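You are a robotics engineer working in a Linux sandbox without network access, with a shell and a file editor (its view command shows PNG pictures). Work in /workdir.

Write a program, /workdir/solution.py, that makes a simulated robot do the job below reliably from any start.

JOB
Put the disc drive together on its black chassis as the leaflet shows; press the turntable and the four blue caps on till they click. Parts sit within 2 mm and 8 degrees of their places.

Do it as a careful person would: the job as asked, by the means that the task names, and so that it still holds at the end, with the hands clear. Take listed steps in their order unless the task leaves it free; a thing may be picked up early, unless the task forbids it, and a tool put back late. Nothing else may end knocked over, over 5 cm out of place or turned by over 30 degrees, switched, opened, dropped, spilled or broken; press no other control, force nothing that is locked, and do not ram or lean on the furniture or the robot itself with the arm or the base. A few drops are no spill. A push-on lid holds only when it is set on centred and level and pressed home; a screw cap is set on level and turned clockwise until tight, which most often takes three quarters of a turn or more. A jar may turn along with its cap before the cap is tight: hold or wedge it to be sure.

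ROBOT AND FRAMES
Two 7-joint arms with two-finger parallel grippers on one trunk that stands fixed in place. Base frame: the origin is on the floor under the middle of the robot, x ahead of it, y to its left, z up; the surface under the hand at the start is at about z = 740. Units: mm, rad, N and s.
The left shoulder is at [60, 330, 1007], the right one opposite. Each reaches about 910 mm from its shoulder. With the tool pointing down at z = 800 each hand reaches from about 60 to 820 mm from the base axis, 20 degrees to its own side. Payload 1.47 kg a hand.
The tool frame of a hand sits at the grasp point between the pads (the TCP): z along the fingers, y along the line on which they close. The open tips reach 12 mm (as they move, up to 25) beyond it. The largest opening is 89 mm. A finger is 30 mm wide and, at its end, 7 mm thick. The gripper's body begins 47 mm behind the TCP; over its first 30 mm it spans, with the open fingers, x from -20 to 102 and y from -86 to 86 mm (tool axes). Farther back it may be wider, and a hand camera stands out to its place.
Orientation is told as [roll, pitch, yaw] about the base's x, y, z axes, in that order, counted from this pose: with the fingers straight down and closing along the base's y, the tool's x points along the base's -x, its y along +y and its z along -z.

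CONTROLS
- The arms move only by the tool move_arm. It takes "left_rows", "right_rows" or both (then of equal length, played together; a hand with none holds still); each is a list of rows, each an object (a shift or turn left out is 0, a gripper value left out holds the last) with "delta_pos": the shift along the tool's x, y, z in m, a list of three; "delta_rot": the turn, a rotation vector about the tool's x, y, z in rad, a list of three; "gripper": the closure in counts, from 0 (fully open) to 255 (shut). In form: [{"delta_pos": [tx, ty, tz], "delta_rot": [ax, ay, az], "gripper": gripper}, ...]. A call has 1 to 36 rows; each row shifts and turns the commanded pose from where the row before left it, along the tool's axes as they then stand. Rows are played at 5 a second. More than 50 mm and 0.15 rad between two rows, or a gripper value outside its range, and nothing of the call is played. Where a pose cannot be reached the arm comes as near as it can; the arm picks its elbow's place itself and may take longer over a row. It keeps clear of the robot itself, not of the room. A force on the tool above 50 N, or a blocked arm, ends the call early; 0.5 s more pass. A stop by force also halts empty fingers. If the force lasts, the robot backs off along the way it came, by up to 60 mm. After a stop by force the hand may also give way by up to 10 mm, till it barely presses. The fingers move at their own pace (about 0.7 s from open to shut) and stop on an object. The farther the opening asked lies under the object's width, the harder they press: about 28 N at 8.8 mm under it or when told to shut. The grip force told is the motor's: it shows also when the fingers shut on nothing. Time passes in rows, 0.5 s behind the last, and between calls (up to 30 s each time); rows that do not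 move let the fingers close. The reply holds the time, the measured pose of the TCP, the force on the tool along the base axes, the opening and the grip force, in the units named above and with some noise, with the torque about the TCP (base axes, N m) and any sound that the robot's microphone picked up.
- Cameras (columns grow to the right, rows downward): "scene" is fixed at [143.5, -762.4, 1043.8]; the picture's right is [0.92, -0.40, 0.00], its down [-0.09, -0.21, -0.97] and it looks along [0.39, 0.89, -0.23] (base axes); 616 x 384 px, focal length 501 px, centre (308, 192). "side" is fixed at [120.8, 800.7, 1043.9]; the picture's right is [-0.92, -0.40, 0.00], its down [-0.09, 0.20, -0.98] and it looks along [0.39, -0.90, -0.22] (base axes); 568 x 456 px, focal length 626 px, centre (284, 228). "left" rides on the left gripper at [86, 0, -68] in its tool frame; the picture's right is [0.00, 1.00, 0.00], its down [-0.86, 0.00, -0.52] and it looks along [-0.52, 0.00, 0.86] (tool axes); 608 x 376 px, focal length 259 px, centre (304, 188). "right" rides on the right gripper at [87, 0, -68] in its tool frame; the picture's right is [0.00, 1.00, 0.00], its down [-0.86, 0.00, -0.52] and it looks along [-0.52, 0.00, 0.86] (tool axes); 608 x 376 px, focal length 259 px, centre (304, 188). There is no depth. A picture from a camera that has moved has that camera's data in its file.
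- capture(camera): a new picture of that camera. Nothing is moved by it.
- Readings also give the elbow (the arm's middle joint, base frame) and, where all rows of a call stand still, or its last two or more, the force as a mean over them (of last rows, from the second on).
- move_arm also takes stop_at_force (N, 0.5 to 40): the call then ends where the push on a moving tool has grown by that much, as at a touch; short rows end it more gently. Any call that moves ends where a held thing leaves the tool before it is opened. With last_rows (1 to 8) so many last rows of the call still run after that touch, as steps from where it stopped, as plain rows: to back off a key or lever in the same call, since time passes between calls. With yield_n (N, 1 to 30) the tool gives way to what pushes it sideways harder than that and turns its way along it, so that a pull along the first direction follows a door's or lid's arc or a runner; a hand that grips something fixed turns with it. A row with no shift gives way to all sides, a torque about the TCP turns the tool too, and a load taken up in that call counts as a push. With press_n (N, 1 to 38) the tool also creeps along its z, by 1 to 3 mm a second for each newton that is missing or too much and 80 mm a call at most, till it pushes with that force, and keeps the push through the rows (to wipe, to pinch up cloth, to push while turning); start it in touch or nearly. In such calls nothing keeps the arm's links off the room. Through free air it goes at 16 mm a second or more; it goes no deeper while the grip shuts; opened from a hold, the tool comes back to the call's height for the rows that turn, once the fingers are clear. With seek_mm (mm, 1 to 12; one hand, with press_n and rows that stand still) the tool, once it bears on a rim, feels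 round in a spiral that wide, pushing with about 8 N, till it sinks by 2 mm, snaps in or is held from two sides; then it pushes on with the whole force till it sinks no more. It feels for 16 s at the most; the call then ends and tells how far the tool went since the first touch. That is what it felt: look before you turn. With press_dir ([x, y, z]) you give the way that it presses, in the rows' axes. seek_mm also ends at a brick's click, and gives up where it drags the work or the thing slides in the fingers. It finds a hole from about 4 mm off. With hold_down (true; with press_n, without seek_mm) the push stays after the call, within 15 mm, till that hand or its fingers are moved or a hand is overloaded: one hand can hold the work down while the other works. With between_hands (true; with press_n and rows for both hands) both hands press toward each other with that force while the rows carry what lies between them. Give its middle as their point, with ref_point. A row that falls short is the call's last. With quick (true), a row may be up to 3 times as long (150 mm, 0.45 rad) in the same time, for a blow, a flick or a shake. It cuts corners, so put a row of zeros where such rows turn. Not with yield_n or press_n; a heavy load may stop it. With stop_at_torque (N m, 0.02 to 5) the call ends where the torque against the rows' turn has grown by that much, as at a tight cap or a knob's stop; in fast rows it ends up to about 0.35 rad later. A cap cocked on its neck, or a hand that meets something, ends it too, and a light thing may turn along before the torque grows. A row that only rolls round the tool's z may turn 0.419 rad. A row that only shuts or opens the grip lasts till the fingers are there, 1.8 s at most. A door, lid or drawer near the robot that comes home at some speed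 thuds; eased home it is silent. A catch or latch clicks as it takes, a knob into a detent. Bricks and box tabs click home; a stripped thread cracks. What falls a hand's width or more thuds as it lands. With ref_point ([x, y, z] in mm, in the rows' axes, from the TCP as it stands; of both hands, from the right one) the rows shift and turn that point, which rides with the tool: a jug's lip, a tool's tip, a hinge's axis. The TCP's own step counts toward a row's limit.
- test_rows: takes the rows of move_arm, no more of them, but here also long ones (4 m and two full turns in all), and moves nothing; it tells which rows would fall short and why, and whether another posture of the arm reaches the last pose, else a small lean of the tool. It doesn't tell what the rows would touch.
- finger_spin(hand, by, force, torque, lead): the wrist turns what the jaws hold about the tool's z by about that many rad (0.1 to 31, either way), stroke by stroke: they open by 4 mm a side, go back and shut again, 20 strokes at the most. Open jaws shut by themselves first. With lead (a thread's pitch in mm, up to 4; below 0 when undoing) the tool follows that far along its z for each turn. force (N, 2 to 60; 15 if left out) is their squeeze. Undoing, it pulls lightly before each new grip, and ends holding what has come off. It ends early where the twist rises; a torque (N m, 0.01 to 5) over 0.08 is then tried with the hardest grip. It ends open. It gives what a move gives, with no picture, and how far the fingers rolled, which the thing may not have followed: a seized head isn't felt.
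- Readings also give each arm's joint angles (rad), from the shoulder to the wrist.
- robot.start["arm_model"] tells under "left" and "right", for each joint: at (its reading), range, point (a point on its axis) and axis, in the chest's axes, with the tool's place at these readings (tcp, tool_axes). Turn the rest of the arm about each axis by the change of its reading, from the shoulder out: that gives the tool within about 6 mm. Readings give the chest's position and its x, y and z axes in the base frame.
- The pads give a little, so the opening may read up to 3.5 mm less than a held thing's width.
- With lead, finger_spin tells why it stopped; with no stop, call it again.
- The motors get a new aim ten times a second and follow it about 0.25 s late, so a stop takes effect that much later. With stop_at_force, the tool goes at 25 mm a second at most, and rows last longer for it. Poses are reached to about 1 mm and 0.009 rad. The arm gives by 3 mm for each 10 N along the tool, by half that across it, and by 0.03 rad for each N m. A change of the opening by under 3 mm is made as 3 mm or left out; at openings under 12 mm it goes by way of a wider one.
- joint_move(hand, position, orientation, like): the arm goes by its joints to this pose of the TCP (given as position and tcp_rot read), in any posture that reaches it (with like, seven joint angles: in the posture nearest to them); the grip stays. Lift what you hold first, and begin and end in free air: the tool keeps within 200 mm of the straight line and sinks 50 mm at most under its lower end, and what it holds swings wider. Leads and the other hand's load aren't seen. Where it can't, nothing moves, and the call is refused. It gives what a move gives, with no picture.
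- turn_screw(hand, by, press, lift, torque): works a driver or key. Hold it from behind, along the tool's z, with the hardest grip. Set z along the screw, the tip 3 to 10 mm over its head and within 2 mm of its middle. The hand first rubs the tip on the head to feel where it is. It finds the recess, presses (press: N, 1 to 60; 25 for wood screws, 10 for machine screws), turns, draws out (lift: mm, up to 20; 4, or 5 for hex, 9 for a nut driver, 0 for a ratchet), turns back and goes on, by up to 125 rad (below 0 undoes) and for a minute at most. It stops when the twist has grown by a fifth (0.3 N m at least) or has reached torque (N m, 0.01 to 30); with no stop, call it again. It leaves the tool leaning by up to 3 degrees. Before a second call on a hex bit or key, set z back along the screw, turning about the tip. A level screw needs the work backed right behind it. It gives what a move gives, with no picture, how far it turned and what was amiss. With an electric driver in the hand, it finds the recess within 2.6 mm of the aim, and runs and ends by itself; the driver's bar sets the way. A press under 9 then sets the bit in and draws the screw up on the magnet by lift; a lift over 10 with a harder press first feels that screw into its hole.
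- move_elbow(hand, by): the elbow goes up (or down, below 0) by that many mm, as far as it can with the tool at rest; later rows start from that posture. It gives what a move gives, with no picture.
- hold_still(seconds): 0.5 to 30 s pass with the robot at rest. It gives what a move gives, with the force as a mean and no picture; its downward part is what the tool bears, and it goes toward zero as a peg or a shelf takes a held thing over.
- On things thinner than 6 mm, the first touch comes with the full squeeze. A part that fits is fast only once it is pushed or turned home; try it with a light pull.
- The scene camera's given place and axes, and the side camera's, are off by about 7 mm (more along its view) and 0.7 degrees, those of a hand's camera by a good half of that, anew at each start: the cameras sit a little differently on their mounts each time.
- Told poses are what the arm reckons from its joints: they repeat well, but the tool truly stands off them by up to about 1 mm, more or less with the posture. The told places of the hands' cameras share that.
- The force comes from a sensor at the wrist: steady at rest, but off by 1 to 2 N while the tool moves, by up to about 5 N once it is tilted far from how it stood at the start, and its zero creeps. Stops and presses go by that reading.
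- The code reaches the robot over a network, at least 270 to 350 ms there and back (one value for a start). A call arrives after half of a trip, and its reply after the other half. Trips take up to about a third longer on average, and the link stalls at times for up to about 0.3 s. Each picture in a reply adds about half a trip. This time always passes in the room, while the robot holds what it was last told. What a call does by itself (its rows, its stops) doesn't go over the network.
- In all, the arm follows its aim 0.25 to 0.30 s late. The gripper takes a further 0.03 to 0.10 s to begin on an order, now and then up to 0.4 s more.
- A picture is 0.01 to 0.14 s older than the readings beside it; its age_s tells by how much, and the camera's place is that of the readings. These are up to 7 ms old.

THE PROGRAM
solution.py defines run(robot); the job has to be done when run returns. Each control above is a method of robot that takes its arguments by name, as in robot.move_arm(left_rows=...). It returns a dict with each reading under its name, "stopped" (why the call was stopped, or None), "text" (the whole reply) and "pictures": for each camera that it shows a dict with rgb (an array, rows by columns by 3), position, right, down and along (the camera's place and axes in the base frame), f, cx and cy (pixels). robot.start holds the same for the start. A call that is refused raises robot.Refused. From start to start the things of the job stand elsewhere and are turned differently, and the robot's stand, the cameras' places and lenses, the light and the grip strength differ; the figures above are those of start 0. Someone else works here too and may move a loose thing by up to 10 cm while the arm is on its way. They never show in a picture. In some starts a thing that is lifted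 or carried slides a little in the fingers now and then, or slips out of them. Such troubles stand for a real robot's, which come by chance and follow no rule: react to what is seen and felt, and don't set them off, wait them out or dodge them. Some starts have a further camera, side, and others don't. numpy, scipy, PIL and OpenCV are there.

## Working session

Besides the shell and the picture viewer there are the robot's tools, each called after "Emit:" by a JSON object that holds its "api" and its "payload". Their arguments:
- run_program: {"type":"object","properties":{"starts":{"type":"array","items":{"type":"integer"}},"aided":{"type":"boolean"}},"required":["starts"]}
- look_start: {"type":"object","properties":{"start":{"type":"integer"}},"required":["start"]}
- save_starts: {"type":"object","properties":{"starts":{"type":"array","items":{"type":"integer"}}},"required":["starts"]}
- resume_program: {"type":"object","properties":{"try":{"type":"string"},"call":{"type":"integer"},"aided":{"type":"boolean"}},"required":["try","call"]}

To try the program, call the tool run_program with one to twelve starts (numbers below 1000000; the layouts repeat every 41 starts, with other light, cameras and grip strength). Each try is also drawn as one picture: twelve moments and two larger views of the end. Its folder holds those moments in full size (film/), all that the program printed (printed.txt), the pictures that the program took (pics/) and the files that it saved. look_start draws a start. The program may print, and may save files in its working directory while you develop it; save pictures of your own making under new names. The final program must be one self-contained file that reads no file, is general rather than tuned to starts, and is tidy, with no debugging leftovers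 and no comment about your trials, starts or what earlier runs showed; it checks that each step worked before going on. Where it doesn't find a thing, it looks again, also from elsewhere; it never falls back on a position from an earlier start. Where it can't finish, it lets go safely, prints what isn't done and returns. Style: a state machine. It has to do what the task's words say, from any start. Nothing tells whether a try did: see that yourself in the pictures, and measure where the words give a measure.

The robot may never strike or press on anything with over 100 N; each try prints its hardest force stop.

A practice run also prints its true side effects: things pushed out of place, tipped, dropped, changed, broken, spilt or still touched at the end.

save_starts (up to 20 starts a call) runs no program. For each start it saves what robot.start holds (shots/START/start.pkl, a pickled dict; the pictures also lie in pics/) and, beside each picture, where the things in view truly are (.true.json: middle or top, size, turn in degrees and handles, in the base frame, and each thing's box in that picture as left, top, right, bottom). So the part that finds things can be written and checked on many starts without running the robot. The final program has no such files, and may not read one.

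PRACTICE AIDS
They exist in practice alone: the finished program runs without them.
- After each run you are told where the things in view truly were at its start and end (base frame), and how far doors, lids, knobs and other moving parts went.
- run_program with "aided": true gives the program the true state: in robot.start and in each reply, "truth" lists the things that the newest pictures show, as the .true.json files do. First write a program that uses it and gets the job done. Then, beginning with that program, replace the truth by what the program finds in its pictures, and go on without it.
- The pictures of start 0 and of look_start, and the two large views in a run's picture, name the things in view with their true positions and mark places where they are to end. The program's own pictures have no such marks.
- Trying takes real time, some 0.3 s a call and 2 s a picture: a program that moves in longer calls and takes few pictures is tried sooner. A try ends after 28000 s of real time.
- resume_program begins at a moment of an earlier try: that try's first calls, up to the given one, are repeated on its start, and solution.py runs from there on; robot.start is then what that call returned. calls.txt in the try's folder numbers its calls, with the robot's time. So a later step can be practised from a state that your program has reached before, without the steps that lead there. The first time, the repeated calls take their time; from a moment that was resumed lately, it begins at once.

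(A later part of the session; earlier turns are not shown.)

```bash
        """Looks all over the drive, beginning near a point, for a part whose colour does not show it up there."""
        heights, best = self.relief(), (FOUND + 0.1, None)
        tiles = apply(self.chassis, lattice(np.arange(-66, 67, 22), np.arange(-50, 51, 20), [0]))
        for tile in sorted(tiles, key=lambda tile: np.linalg.norm(tile - near)):
            tile[2] = heights.heights[heights.cells(tile)] + kind.shape.middle[2] + 3
            best = max(best, identify(kind, tile, views, self.solids(), 11), key=lambda fit: fit[0])
            if best[0] > 0.72:
                break
        require(best[1] is not None, f"no {kind.name} is in sight")
        self.things.append(Thing([kind], best[1]))

    def clearings(self, thing):
        """Frames on the board, or for the deck also on the table, with free room around; the handiest first."""
        shape, large = thing.shape, thing.kinds == [DECKS]
        reach = shape.high + (10 if large else 26)
        footprint = lattice(*[np.linspace(-size, size, int(size / 3)) for size in reach[:2]], [0])
        handy = np.array([self.board[0, 3] - 100, 0.3 * thing.middle[1], 0])
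        places = sorted(apply(self.board, lattice(np.arange(-300, 301, 20), np.arange(-240, 101, 20), [0])),
                        key=lambda place: np.linalg.norm((place - handy)[:2]))
        relief = self.relief(thing)
        for yaw in np.arange(4 if large else 2 if thing.kinds[0].sides else 1) * np.pi / 2:
            taken = []
            for place in places:
                frame = spun(pose(place, self.board[:3, :3]), yaw)
                heights = relief.roomy[relief.cells(apply(frame, footprint))]
                if (np.ptp(heights) < 1.5 and heights.max() < TABLE + 10 and (heights.min() > TABLE + 6 or large and place[0] > 440)
                        and all(np.linalg.norm(place - other) > 70 for other in taken) and len(taken) < 4):
                    taken.append(place)
                    yield pose((*place[:2], np.median(heights)), frame[:3, :3]), 0.15 * len(taken)
EOF
git mv 2>/dev/null; mv src/h_job.py /tmp/h_job_old.py; mv src/g_plan.py src/h_plan.py; mv src/f_arm.py src/g_arm.py
python - <<'EOF'
def sub(f,a,b):
    s=open(f).read(); assert s.count(a)==1,(f,a,s.count(a)); open(f,'w').write(s.replace(a,b))
sub('/workdir/src/e_find.py','"""The place, radius and tints of','"""The place and the tints of')
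sub('/workdir/src/e_find.py','.max() > 4.2:','.max() > 3.5:')
sub('/workdir/src/e_find.py','yield self.points[cell], depth.max(), np','yield self.points[cell], np')
f='/workdir/src/g_arm.py'
sub(f,'''        self.mount = MOUNT
        self.note''','''        self.mount, self.calibrated = MOUNT, False
        self.shunned = []
        self.note''')
s=open(f).read()
a=s.index('    def move(self'); b=s.index('    def calibrate(')
s=s[:a]+'''    def play(self, frames, opening=None, **options):
        """Plays one call's rows. False if it was stopped; the robot then counts on from where it stands."""
        self.note(self.robot.move_arm(**{f"{self.name}_rows": self.rows(frames, opening)}, **options))
        self.aim = self.tool if self.reply["stopped"] else frames[-1]
        return not self.reply["stopped"]

    def move(self, *goals, opening=None, rest=2, row_shift=ROW_SHIFT, **options):
        """Goes through the goals and rests for some rows. False if the move was stopped or fell short."""
        frames = self.way(goals, row_shift)
        frames += [(frames or [self.aim])[-1]] * rest
        for first in range(0, len(frames), CALL_ROWS):
            if not self.play(frames[first:first + CALL_ROWS], opening, **options):
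                return False
            miss = difference(self.tool, self.aim)
            if np.linalg.norm(miss[:3]) > 6 or np.linalg.norm(miss[3:]) > 0.05:
                self.aim = self.tool
                return False
        if goals and rest and not options:
            self.aim = nudged(self.aim, 0.45 * miss)
        return True

    def grip(self, opening):
        return self.move(opening=opening, rest=4)

    def rise(self, height, **options):
        return self.move(shifted(self.aim, Z * height), **options)

    def raise_elbow(self):
        self.note(self.robot.move_elbow(hand=self.name, by=300))
        self.aim = self.tool

    def press(self, limit=46):
        """Bears down step by step, correcting the soft arm's drift, till there is a click; then backs off."""
        hover, start, rest_force = self.aim, self.tool, self.force[2]
        for _ in range(16):
            load, drift = abs(self.force[2] - rest_force), (self.tool - start)[:3, 3] * (1, 1, 0)
            if load > limit - 1:
                break
            step = shifted(self.aim, -0.9 * drift - Z * np.clip(0.4 * (limit - load), 1, 3.5))
            if not self.play(self.way([step], 1.5) + [step]) or self.clicked():
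                break
        clicked = self.clicked()
        self.move(hover, row_shift=6)
        return clicked or self.clicked()

    def clicked(self):
        return any(sound in self.reply["text"].partition("heard")[2] for sound in ("snap", "click"))

'''+s[b:]
s=s.replace('''        return chassis
''','''        self.calibrated = edge_score(CHASSIS, chassis, views) > LARGE_FOUND + 0.1
        require(self.calibrated, f"the {self.name} camera does not find the chassis")
        return chassis
''').replace('''        support = sum(Outline(view, OPEN''','''        self.mount = MOUNT
        support = sum(Outline(view, OPEN''') if False else s.replace('''        return chassis
''','''        self.calibrated = edge_score(CHASSIS, chassis, views) > LARGE_FOUND + 0.1
        require(self.calibrated, f"the {self.name} camera does not find the chassis")
        return chassis
''')
open(f,'w').write(s)
f='/workdir/src/h_plan.py'
s=open(f).read()
s=s.replace('''leans = np.radians([0, 10, -10, 18, -20, -30, -40, -50, -62, -75, -90, 90])
        for lean, offset, depth, flip in lattice(leans,''','''for lean, offset, depth, flip in lattice(LEANS,''')
s=s.replace('''@dataclass
class Grasp:''','''LEANS = np.radians([0, 10, -10, 18, -20, 28, -30, 40, -40, -50, -62, -74, -82, -90, 90, 75, -105, 120, -120, 140, -140, 160, 180])


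@dataclass
class Grasp:''')
a=s.index('            touched = face['); b=s.index('    return sorted(found')
s=s[:a]+'''            touched = (np.abs(x) < 14) & (z < tip - 1)
            axes = tool_axes(yaw + flip, lean)
            tool = pose(anchor - axes @ pad, axes)
            span = np.ptp(face[touched, 2]) if touched.any() else 0
            if span >= 3 and not kind.shape.hides(-1e5 * axes[:, 2], apply(tool, points) - Z).any():
                cost = (0.4 * rank + 2 * min(abs(lean), 1) + 0.04 * abs(offset) + 0.25 * max(0, 9 - span)
                        + 0.4 * max(0, 4.5 - tip + z[touched].min()) + 0.01 * abs(depth))
                found.append(Grasp(cost, width, tool, spins, points))
'''+s[b:]
s=s.replace('''(np.abs(arm.roll_at(tools)) > 2.3))
    return costs''','''(np.abs(arm.roll_at(tools)) > 2.3))
        for shunned in arm.shunned:
            near = np.linalg.norm(tools[:, :3, 3] - shunned[:3, 3], axis=1) < 40
            costs[able] += 0.8 * near * ((tools[:, :3, :3] * shunned[:3, :3]).sum((1, 2)) > 2.75)
    return costs''')
a=s.index('@dataclass\nclass Plan'); b=s.index('def viewpoints')
s=s[:a]+'''def placings(arm, grasp, goals, relief):
    """The tool poses that hold the part at the goals, which are (frame, cost), in each of its spins; and their costs."""
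    tools = np.concatenate([frame @ grasp.spins @ grasp.tool for frame, _ in goals])
    return tools, np.repeat([cost for _, cost in goals], len(grasp.spins)) + pose_costs(arm, tools, grasp.points, relief)


def best_placing(arm, grasp, goals, relief):
    """The handiest of these tool poses for the arm as it stands, or None."""
    tools, costs = placings(arm, grasp, goals, relief)
    costs += 0.06 * np.abs(arm.roll_at(tools) - arm.joints[6])
    return tools[costs.argmin()] if np.isfinite(costs.min()) else None


@dataclass
class Plan:
    """With this arm, grasp the part, whose frame is taken to be start."""
    cost: float
    arm: Arm
    grasp: Grasp
    start: np.ndarray


def plan_transfer(arms, kind, start, goals, relief):
    """The cheapest plan to take the part from start to one of the goals, or None. The first arm is preferred."""
    best, limit, starts = None, np.inf, [start]
    if kind.reversible and tilt_of(start) > 1:
        starts.append(start @ pose(2 * kind.shape.middle, turn(Y * np.pi)))
    for grasp, (rank, arm) in itertools.product(grasps_for(kind), enumerate(arms)):
        if grasp.cost >= limit or not goals:
            break
        picks, costs = placings(arm, grasp, [(frame, grasp.cost + 0.5 * rank) for frame in starts], relief)
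        rolls = arm.roll_at(picks)
        costs += 0.04 * np.abs(rolls - arm.joints[6])
        if costs.min() < limit:
            tools, further = placings(arm, grasp, goals, relief)
            costs += (further + 0.06 * np.abs(rolls[:, None] - arm.roll_at(tools))).min(1)
            if costs.min() < limit:
                limit = costs.min()
                best = Plan(limit, arm, grasp, picks[costs.argmin()] @ inverse(grasp.tool))
    return best


def tipped_goals(shape, goals, degrees):
    """The goals with the part tipped every way by these angles, and its lowest point at the goal's level."""
    tipped = []
    for (frame, cost), angle, azimuth in itertools.product(goals, np.radians(degrees), np.arange(12) * np.pi / 6):
        axes = turn(Z * azimuth) @ turn(Y * angle)
        offset = np.r_[(axes @ shape.middle)[:2], (shape.hull @ axes[2]).min()]
        tipped.append((pose(frame[:3, 3] - offset, axes), cost + 2 * angle))
    return tipped


def pressing_grasps(shape):
    """Ways to set the shut fingertips, flat or with one edge, on the middle of the part's top."""
    spins = grasps_for(CAPS)[0].spins
    for lean in np.radians([0, -8, -16, -24, -32, -40, 8]):
        axes, touch = tool_axes(0, lean), np.array([13 * np.sign(lean), 0, tip_reach(0)])
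        yield Grasp(3 * abs(lean), 0, pose(Z * shape.high[2] - axes @ touch, axes), spins, gripper_points(0))


'''+s[b:]
open(f,'w').write(s)
EOF
cat > src/i_job.py <<'EOF'
# ---------------------------------------------------------------- the job

AROUND = ((-0.55, -0.1), (0, -0.5), (0.55, -0.1))
SURVEY = ((0, 85), (160, 85), (320, 85), (320, -85), (160, -85), (0, -85))
OFFSETS = ((0, 0), (-1.1, 0), (1.1, 0), (0, 1.1), (0, -1.1), (-2.2, 0), (2.2, 0))
MOST_MISHAPS, MOST_TRIES = 40, 14


class Job:
    """The state machine. Each state returns the next one, or raises a Mishap, which leads to recover."""

    def __init__(self, robot):
        self.robot, self.arms = robot, [Arm(robot, "left"), Arm(robot, "right")]
        self.arm = self.bench = self.seat = self.thing = self.plan = self.held = self.grip_edges = None
        self.goals, self.to_seat = [], False
        self.mishaps = self.surveys = self.tries = self.slides = 0
        self.to_inspect = [seat for seat in SEATS if seat.kind in (FEED_MOTORS, SLEDS, SMALL_GEARS, LARGE_GEARS)]

    def run(self):
        state = self.set_up
        while state and self.mishaps < MOST_MISHAPS and self.tries <= MOST_TRIES:
            try:
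                state = state()
            except (Mishap, self.robot.Refused) as mishap:
                print(f"Trying again: {mishap}.")
                self.mishaps += 1
                state = self.recover
        self.finish()

    # ------------------------------------------------------------ getting about

    def load(self):
        """Points on the held part, lowered by as much as it may slide in the fingers."""
        if self.held is None:
            return np.zeros((0, 3))
        points = apply(self.held, self.thing.shape.hull)
        return points + np.outer(0.22 * np.abs(points[:, 0]), Z)

    def travel(self, goal, opening=None):
        arm, relief = self.arm, self.bench.relief(None if self.held is None else self.thing)
        points = np.vstack([gripper_points(arm.opening), gripper_points(opening or arm.opening), self.load()])
        for cramped in (abs(arm.joints[2]) > 0.6, True):
            if cramped:
                arm.raise_elbow()
            for way in itertools.islice(routes(arm, goal, points, relief, self.bench.board[:3, 3] - 110 * X), 4):
                if arm.can_follow(way):
                    require(arm.move(*way, opening=opening), arm.reply["stopped"] or "the arm fell short")
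                    return
        arm.shunned.append(goal)
        raise Mishap("the arm has no free way")

    def park(self):
        self.travel(pose((400, 470 * self.arm.side, 1010), tool_axes(self.arm.side * 1.9)))

    def use(self, arm):
        """Makes this the working arm, once the other one is out of its way."""
        if arm is not self.arm:
            self.arm = self.arms[arm is self.arms[0]]
            self.park()
            self.arm = arm

    def look_at(self, target, spots, distance, wish=None):
        tools = viewpoints(self.arm, target, spots, distance, self.bench.relief(), wish)
        if tools and np.linalg.norm((tools[-1] - self.arm.aim)[:3, 3]) < np.linalg.norm((tools[0] - self.arm.aim)[:3, 3]):
            tools.reverse()
        views = []
        for tool in tools:
            self.travel(tool, max(self.arm.opening, 60))
            views.append(self.arm.look())
        return views

    def look_around(self, target, distance):
        for arm in sorted(self.arms, key=lambda arm: np.linalg.norm(target - arm.shoulder) - 130 * (arm is self.arm)):
            self.use(arm)
            if views := self.look_at(target, AROUND, distance):
                return views
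        raise Mishap("no camera can get a close look")

    # ------------------------------------------------------------ holding

    def holding(self):
        return self.held is not None and self.arm.opening > max(self.plan.grasp.width - 5, 0.8)

    def in_hand(self, view):
        """The held part's frame in the tool's; the pads leave it little play but along and about their faces."""
        held, across = self.held.copy(), view.tool[:3, 1]
        held[1, 3] -= apply(held, (*self.thing.kinds[0].handle, 6))[1]
        along = unit(np.cross(across, Z))
        found = refine(self.thing.shape, view.tool @ held, [view], (1, 0.1, 0.2, 0.005, 0.02, 0.01),
                       axes=np.array([along, across, np.cross(along, across)]).T)
        return inverse(view.tool) @ found

    def carry(self, frame, height):
        """Brings the held part over this frame, higher by as much as it may slide."""
        clear = height + 7 + 0.22 * np.abs(self.load()[:, 0]).max()
        self.travel(shifted(frame, Z * clear) @ inverse(self.held))
        require(self.holding(), "the part slipped out")

    def let_go(self, frame=None):
        self.thing.frame = self.arm.tool @ self.held if frame is None else frame
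        self.held = None
        self.arm.grip(self.plan.grasp.width + RELEASE)
        self.arm.rise(30, row_shift=10)

    def put_down_here(self):
        self.arm.rise(TABLE - self.arm.tool[2, 3], row_shift=4, stop_at_force=5)
        self.let_go()

    # ------------------------------------------------------------ states: finding

    def set_up(self):
        """Finds the board and the chassis roughly. A second look is taken with the hands turned."""
        for arm in self.arms * bool(self.mishaps):
            arm.move(spun(arm.aim, 0.6 * arm.side * (-1) ** (self.mishaps // 3)), opening=WIDEST)
        scene = self.robot.capture(camera="scene")["pictures"]["scene"]
        views = [View(scene, board_colour(scene), pose(scene["position"], camera_axes(scene)))]
        self.bench = Bench(Chart(views + [arm.look() for arm in self.arms]))
        return self.calibrate

    def calibrate(self):
        for arm in [arm for arm in self.arms if not arm.calibrated]:
            self.use(arm)
            middle = self.bench.chassis[:3, 3] + 10 * Z
            views = self.look_at(middle, ((-0.3, -0.1), (0.3, -0.25)), 200, (-1.9, 0))
            views += self.look_at(middle, ((0, -0.1),), 200, (-0.6, -0.3))
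            require(len(views) > 1, "the chassis is out of reach")
            self.bench.chassis = arm.calibrate(views, self.bench.chassis)
        return self.survey

    def survey(self):
        """Looks over the whole board, from other viewpoints each time."""
        views, variant = [], self.surveys % 3
        self.surveys += 1
        for first, arm in enumerate(sorted(self.arms, key=lambda arm: arm is not self.arm)):
            self.use(arm)
            for x, y in SURVEY[::-arm.side]:
                target = apply(self.bench.board, np.array([-x * arm.side, y, 0]) * (1, 1.12, 0.9)[variant])
                views += self.look_at(target, ((0, -0.2),), (240, 255, 225)[variant], (-1.9 + 0.4 * variant, -0.3))
        self.bench.take_stock(views)
        return self.choose

    def choose(self):
        self.seat = next((seat for seat in SEATS if seat not in self.bench.built), None)
        if self.seat is None:
            return self.inspect
        found = [thing for thing in self.bench.things if self.seat.kind in thing.kinds]
        if not found:
            return self.search
        found.sort(key=lambda thing: np.linalg.norm(thing.middle - self.arm.shoulder) + 1000 * (thing.kinds[0] is not self.seat.kind)
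                   - 1000 * self.bench.on_drive(thing.middle))
        self.thing = found[self.tries // 5 % len(found)]
        return self.examine

    def search(self):
        """Looks for a part that has fallen on the drive."""
        require(self.seat.kind is not DECKS and self.thing, f"no {self.seat.kind.name} is in sight")
        views = self.look_around(self.bench.chassis[:3, 3] + 20 * Z, 190)
        self.bench.follow_drive(views)
        self.bench.search_drive(self.seat.kind, views, self.thing.middle)
        return self.choose

    def examine(self):
        """Takes a close look at the thing: is it the right part, how does it lie, and does it sit in its seat?"""
        bench, seat, thing = self.bench, self.seat, self.thing
        views = self.look_around(thing.middle, 200 if seat.kind is DECKS else 145)
        target = bench.frame_of(seat)
        if bench.on_drive(thing.middle):
            target = bench.locate(seat, views, [(thing.shape, thing.frame)])
        require(bench.recognise(thing, views), f"the {seat.kind.name} is not where it was")
        if thing.kinds != [seat.kind]:
            return self.choose
        if sits(seat, inverse(target) @ thing.frame):
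            return self.press if seat.clicks else self.accept
        for other in bench.things:
            if other is not thing and np.linalg.norm(other.middle - thing.middle) < 65:
                bench.recognise(other, views)
        return self.decide

    # ------------------------------------------------------------ states: building

    def seat_goals(self):
        """The part in its seat or, where the fingers have no room for that, well inside the seat's mouth."""
        return [(shifted(self.bench.frame_of(self.seat), Z * height), 0.15 * height)
                for height in (0, 3, 6) if height == 0 or height <= self.seat.mouth - 4]

    def resting_goals(self):
        """Lists of places to set the part down, the best first: upright, tipped so that it rocks upright, lying."""
        clearings = list(self.bench.clearings(self.thing))
        if self.seat.kind is DECKS:
            return [clearings]
        return [clearings, *[tipped_goals(self.thing.shape, clearings, degrees) for degrees in ((12, 20, 28), (90,))]]

    def decide(self):
        """Plans to take the part straight to its seat or else, to right it or change hands, to a free place."""
        kind, start, relief = self.seat.kind, self.thing.frame, self.bench.relief(self.thing)
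        arms = sorted(self.arms, key=lambda arm: arm is not self.arm)
        self.tries += 1
        self.goals, self.to_seat = self.seat_goals(), True
        if (kind is DECKS or tilt_of(start) < 0.06) and (plan := plan_transfer(arms, kind, start, self.goals, relief)):
            self.plan = plan
            return self.pick
        for goals in self.resting_goals():
            if kind.sides:
                goals = [goal for goal in goals
                         if tilt_of(goal[0]) > 0.1 or plan_transfer(arms, kind, goal[0], self.seat_goals(), relief)]
            if plan := plan_transfer(arms, kind, start, goals, relief):
                self.plan, self.goals, self.to_seat = plan, goals, False
                return self.pick
        raise Mishap(f"the {kind.name} can't be gripped as it lies")

    def pick(self):
        arm, grasp, thing, kind = self.plan.arm, self.plan.grasp, self.thing, self.seat.kind
        self.use(arm)
        self.travel(shifted(self.plan.start @ grasp.tool, 26 * Z), grasp.width + 8)
        view, blockers = arm.look(), self.bench.solids(thing)
        frame = refine(kind.shape, slide(kind.shape, self.plan.start, [view], 3, blockers), [view],
                       (2, 2, 0.3, 0.01, 0.01, 0.02), blockers)
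        require(fit_score(kind, frame, [view], blockers) > 0.3, f"the {kind.name} is not where it was")
        thing.frame, tool = frame, frame @ grasp.tool
        arm.move(shifted(tool, 16 * Z), rest=0)
        arm.move(tool, stop_at_force=6)
        if np.linalg.norm((arm.tool - tool)[:3, 3]) < 2.5:
            arm.grip(grasp.width - 9)
            self.held = inverse(arm.tool) @ frame
        if not self.holding() or arm.opening > grasp.width + 3:
            self.held = None
            arm.shunned.append(tool)
            raise Mishap(f"the fingers missed the {kind.name}")
        view = arm.look()
        self.held = self.in_hand(view)
        self.grip_edges = Outline(view, kind.shape, view.tool @ self.held)
        require(arm.rise(30, row_shift=6, rest=0) and self.holding(), f"the {kind.name} did not come up")
        return self.insert if self.to_seat else self.set_down

    def insert(self):
        """Lowers the part into its seat by touch; where it meets the rim it is tried again a little to the side."""
        arm, bench, seat, shape = self.arm, self.bench, self.seat, self.thing.shape
        tool = best_placing(arm, self.plan.grasp, self.goals, bench.relief(self.thing))
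        require(tool is not None, "the seat is out of reach")
        spin = inverse(bench.frame_of(seat)) @ tool @ inverse(self.plan.grasp.tool)
        lift, spin[:3, 3] = spin[2, 3], 0
        self.carry(bench.frame_of(seat) @ spin, seat.mouth)
        for along, across in OFFSETS:
            view = arm.look()
            if self.grip_edges.likeness(view) < 0.55 and self.slides < 3:
                self.slides += 1
                raise Mishap(f"the {seat.kind.name} slid in the fingers")
            self.held = self.in_hand(view)
            frame = bench.locate(seat, [view], [(shape, view.tool @ self.held)]) @ spin
            goal = shifted(frame @ inverse(self.held), along * np.cross(Z, view.tool[:3, 1]) + across * view.tool[:3, 1])
            for height in (5, 2):
                require(arm.move(shifted(goal, Z * (seat.mouth + height))), "the part met something over its seat")
            arm.move(shifted(goal, Z * (lift if lift > 1 else -3)), row_shift=1.5, stop_at_force=5)
            require(self.holding(), "the part slipped out")
            if (arm.tool - goal)[2, 3] < max(seat.mouth - 3, lift + 1):
                self.let_go(frame)
                return self.examine
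            arm.move(shifted(goal, Z * (seat.mouth + 8)))
        arm.shunned.append(tool)
        raise Mishap(f"the {seat.kind.name} does not go in")

    def set_down(self):
        arm = self.arm
        tool = best_placing(arm, self.plan.grasp, self.goals, self.bench.relief(self.thing))
        require(tool is not None, "the free place is out of reach")
        frame = tool @ inverse(self.plan.grasp.tool)
        self.carry(frame, 5)
        arm.move(shifted(frame, -3 * Z) @ inverse(self.held), row_shift=1.5, stop_at_force=4)
        self.let_go(pose(frame[:3, 3], tipped_to(frame[:3, 2]).T @ frame[:3, :3]) if tilt_of(frame) < 0.6 else frame)
        return self.examine

    def press(self):
        """Presses the part home with the shut fingertips."""
        frame, relief = pose((*self.thing.frame[:2, 3], self.bench.frame_of(self.seat)[2, 3])), self.bench.relief(self.thing)
        self.tries += 2
        ways = []
        for arm, grasp in itertools.product(self.arms, pressing_grasps(self.thing.shape)):
            tools, costs = placings(arm, grasp, [(frame, grasp.cost + 0.5 * (arm is not self.arm))], relief)
            costs += 0.06 * np.abs(arm.roll_at(tools) - arm.joints[6]) + 0.5 * ~arm.reaches(shifted_all(tools, -25 * Z))
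            ways.append((costs.min(), arm, tools[costs.argmin()]))
        cost, arm, tool = min(ways, key=lambda way: way[0])
        require(np.isfinite(cost), f"the {self.seat.kind.name} is out of reach")
        self.use(arm)
        self.travel(shifted(tool, 14 * Z), 0)
        arm.move(shifted(tool, 4 * Z))
        clicked = arm.press()
        arm.rise(20)
        if clicked:
            return self.accept
        arm.shunned.append(tool)
        return self.examine

    def accept(self):
        offset = inverse(self.bench.chassis) @ self.thing.frame
        nominal = inverse(self.bench.chassis) @ self.bench.frame_of(self.seat)
        self.bench.built[self.seat] = pose((*offset[:2, 3], nominal[2, 3]), turn(Z * bearing(offset[:3, 0])))
        self.bench.things.remove(self.thing)
        self.tries = self.slides = 0
        for arm in self.arms:
            arm.shunned.clear()
        return self.choose

    def inspect(self):
        """Looks once more at each part that only lies in its seat, since later steps may have shaken it."""
        if not self.to_inspect:
            return None
        self.seat = self.to_inspect.pop()
        self.thing = Thing([self.seat.kind], self.bench.chassis @ self.bench.built.pop(self.seat))
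        self.bench.things.append(self.thing)
        return self.examine

    # ------------------------------------------------------------ states: when things go wrong, and the end

    def recover(self):
        """Sets down what is still held, to grip it anew; with an empty hand, gets clear and looks everything over."""
        if not all(arm.calibrated for arm in self.arms):
            return self.set_up
        arm = self.arm
        arm.move()
        if self.holding():
            arm.rise(15)
            relief, again = self.bench.relief(self.thing), self.goals is not None and not self.to_seat
            clearings, *others = self.resting_goals()
            for goals in [clearings + [(self.thing.frame, 1.0)], *others][again:]:
                if goals and best_placing(arm, self.plan.grasp, goals, relief) is not None:
                    self.goals, self.to_seat = goals, False
                    return self.set_down
            self.put_down_here()
        elif self.held is not None:
            self.thing.frame = arm.tool @ self.held
            self.held = None
        arm.grip(arm.opening + 12)
        arm.rise(40, row_shift=15)
        return self.survey

    def finish(self):
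        with suppress(Mishap, self.robot.Refused):
            if self.holding():
                self.put_down_here()
            if self.arm:
                self.park()
        missing = [seat.kind.name for seat in SEATS if not self.bench or seat not in self.bench.built]
        print(f"Not done: {', '.join(missing)}." if missing else "The drive is assembled.")


def shifted_all(frames, by):
    return pose(by) @ frames


def sits(seat, offset):
    """Whether a part at this offset from its seat is in it, or waits there to be pressed home."""
    twist = wrap(bearing(offset[:3, 0]), 2 * np.pi / seat.kind.sides) if seat.kind.sides else 0
    return (np.linalg.norm(offset[:2, 3]) < 2 and -2.5 < offset[2, 3] < 2 + 3 * seat.clicks and abs(twist) < 0.11
            and tilt_of(offset) < (0.03 if seat.kind is DECKS else 0.11))


def run(robot):
    Job(robot).run()
EOF
sed -i 's/gripper_points(opening or arm.opening)/gripper_points(arm.opening if opening is None else opening)/' src/i_job.py
grep -h "mv .*stop_at_force': 6" -A3 runs/009_start4[56]/printed.txt | grep -B3 'pick\[deck' | head; grep -h "pick\[deck" -A6 runs/009_start45/printed.txt | head -12; grep -h -B2 -A8 'left the tool' runs/00[89]*/printed.txt | cut -c1-200 | head -40
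```

```text
--
    mv l t308 {'stop_at_force': 6} miss [-0.23 -0.22  0.61] F [0.2 0.  0.3] w 12.2  
    hand d [-0.13 -0.2   0.09 -0.09  0.1   0.05] e0.65 p0.93 true-est [ 1.03 -1.03  0.29] 0
pick[deck] t312 #60 
--
--
    mv l t370 {'stop_at_force': 6} miss [0.24 0.12 0.05] F [-0.5  0.   0.1] w 12.0  
    hand d [-0.17 -0.01 -0.05 -0.15 -0.05  0.13] e0.60 p0.94 true-est [ 0.72 -0.09 -0.11] 4
pick[deck] t374 #68 
pick[deck] t312 #60 
    hand d [ 0.25 -0.08  0.17  0.36 -0.11  0.14] e0.55 p0.76 true-est [-0.37  0.19  1.33] 0
  base [ 0.64 -0.99 -0.    0.01  0.01 -0.37] 747.87 e0.53
  over [  0.02  -0.11 -13.06]
    mv l t325 {'stop_at_force': 5} miss [ 0.04 -0.22  3.86] F [0.3 0.2 0.5] w 3.8 stopped in row 11 (left hand): the force on the tool changed by as muc 
  height [ 0.22 -0.04 -0.85] planned 0 mouth 11 (0, 0)
  true [([531.0, 49.0, 774.0], 0)] [531.31  49.06 773.87]
    hand d [ 0.24 -0.42  0.02  0.04  1.04 -0.24] e0.54 p-0.01 true-est [-0.23 -0.75  1.48] 0
pick[sled] t372 #72 
    mv r t374 {'opening': None} miss [ 49.95 -82.88  11.25] F [0.6 0.  0.3] w 25.2 stopped in row 5 (right hand): the held thing left the tool; the comma 
   Assembly(robot).run()
    ~~~~~~~~~~~~~~~~~~~^^
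  File "solution.py", line 853, in run
    state = state()
  File "solution.py", line 986, in <lambda>
    old=getattr(cls,name); new=lambda self,*a,**k:f(old,self,*a,**k); setattr(cls,name,new)
                                                  ~^^^^^^^^^^^^^^^^^
  File "solution.py", line 1008, in f
--
    hand d [ 0.12  0.79 -0.    0.09 -0.43  0.  ] e0.40 p0.07 true-est [-0.35  0.6   0.44] 0
pick[large gear] t466 #89 
    mv r t469 {'opening': None} miss [-25.16 -84.69  -8.8 ] F [0.3 0.2 0.3] w 2.0 stopped in row 7 (right hand): the held thing left the tool; the comma 
   Assembly(robot).run()
    ~~~~~~~~~~~~~~~~~~~^^
  File "solution.py", line 853, in run
    state = state()
  File "solution.py", line 986, in <lambda>
    old=getattr(cls,name); new=lambda self,*a,**k:f(old,self,*a,**k); setattr(cls,name,new)
                                                  ~^^^^^^^^^^^^^^^^^
  File "solution.py", line 1008, in f
```

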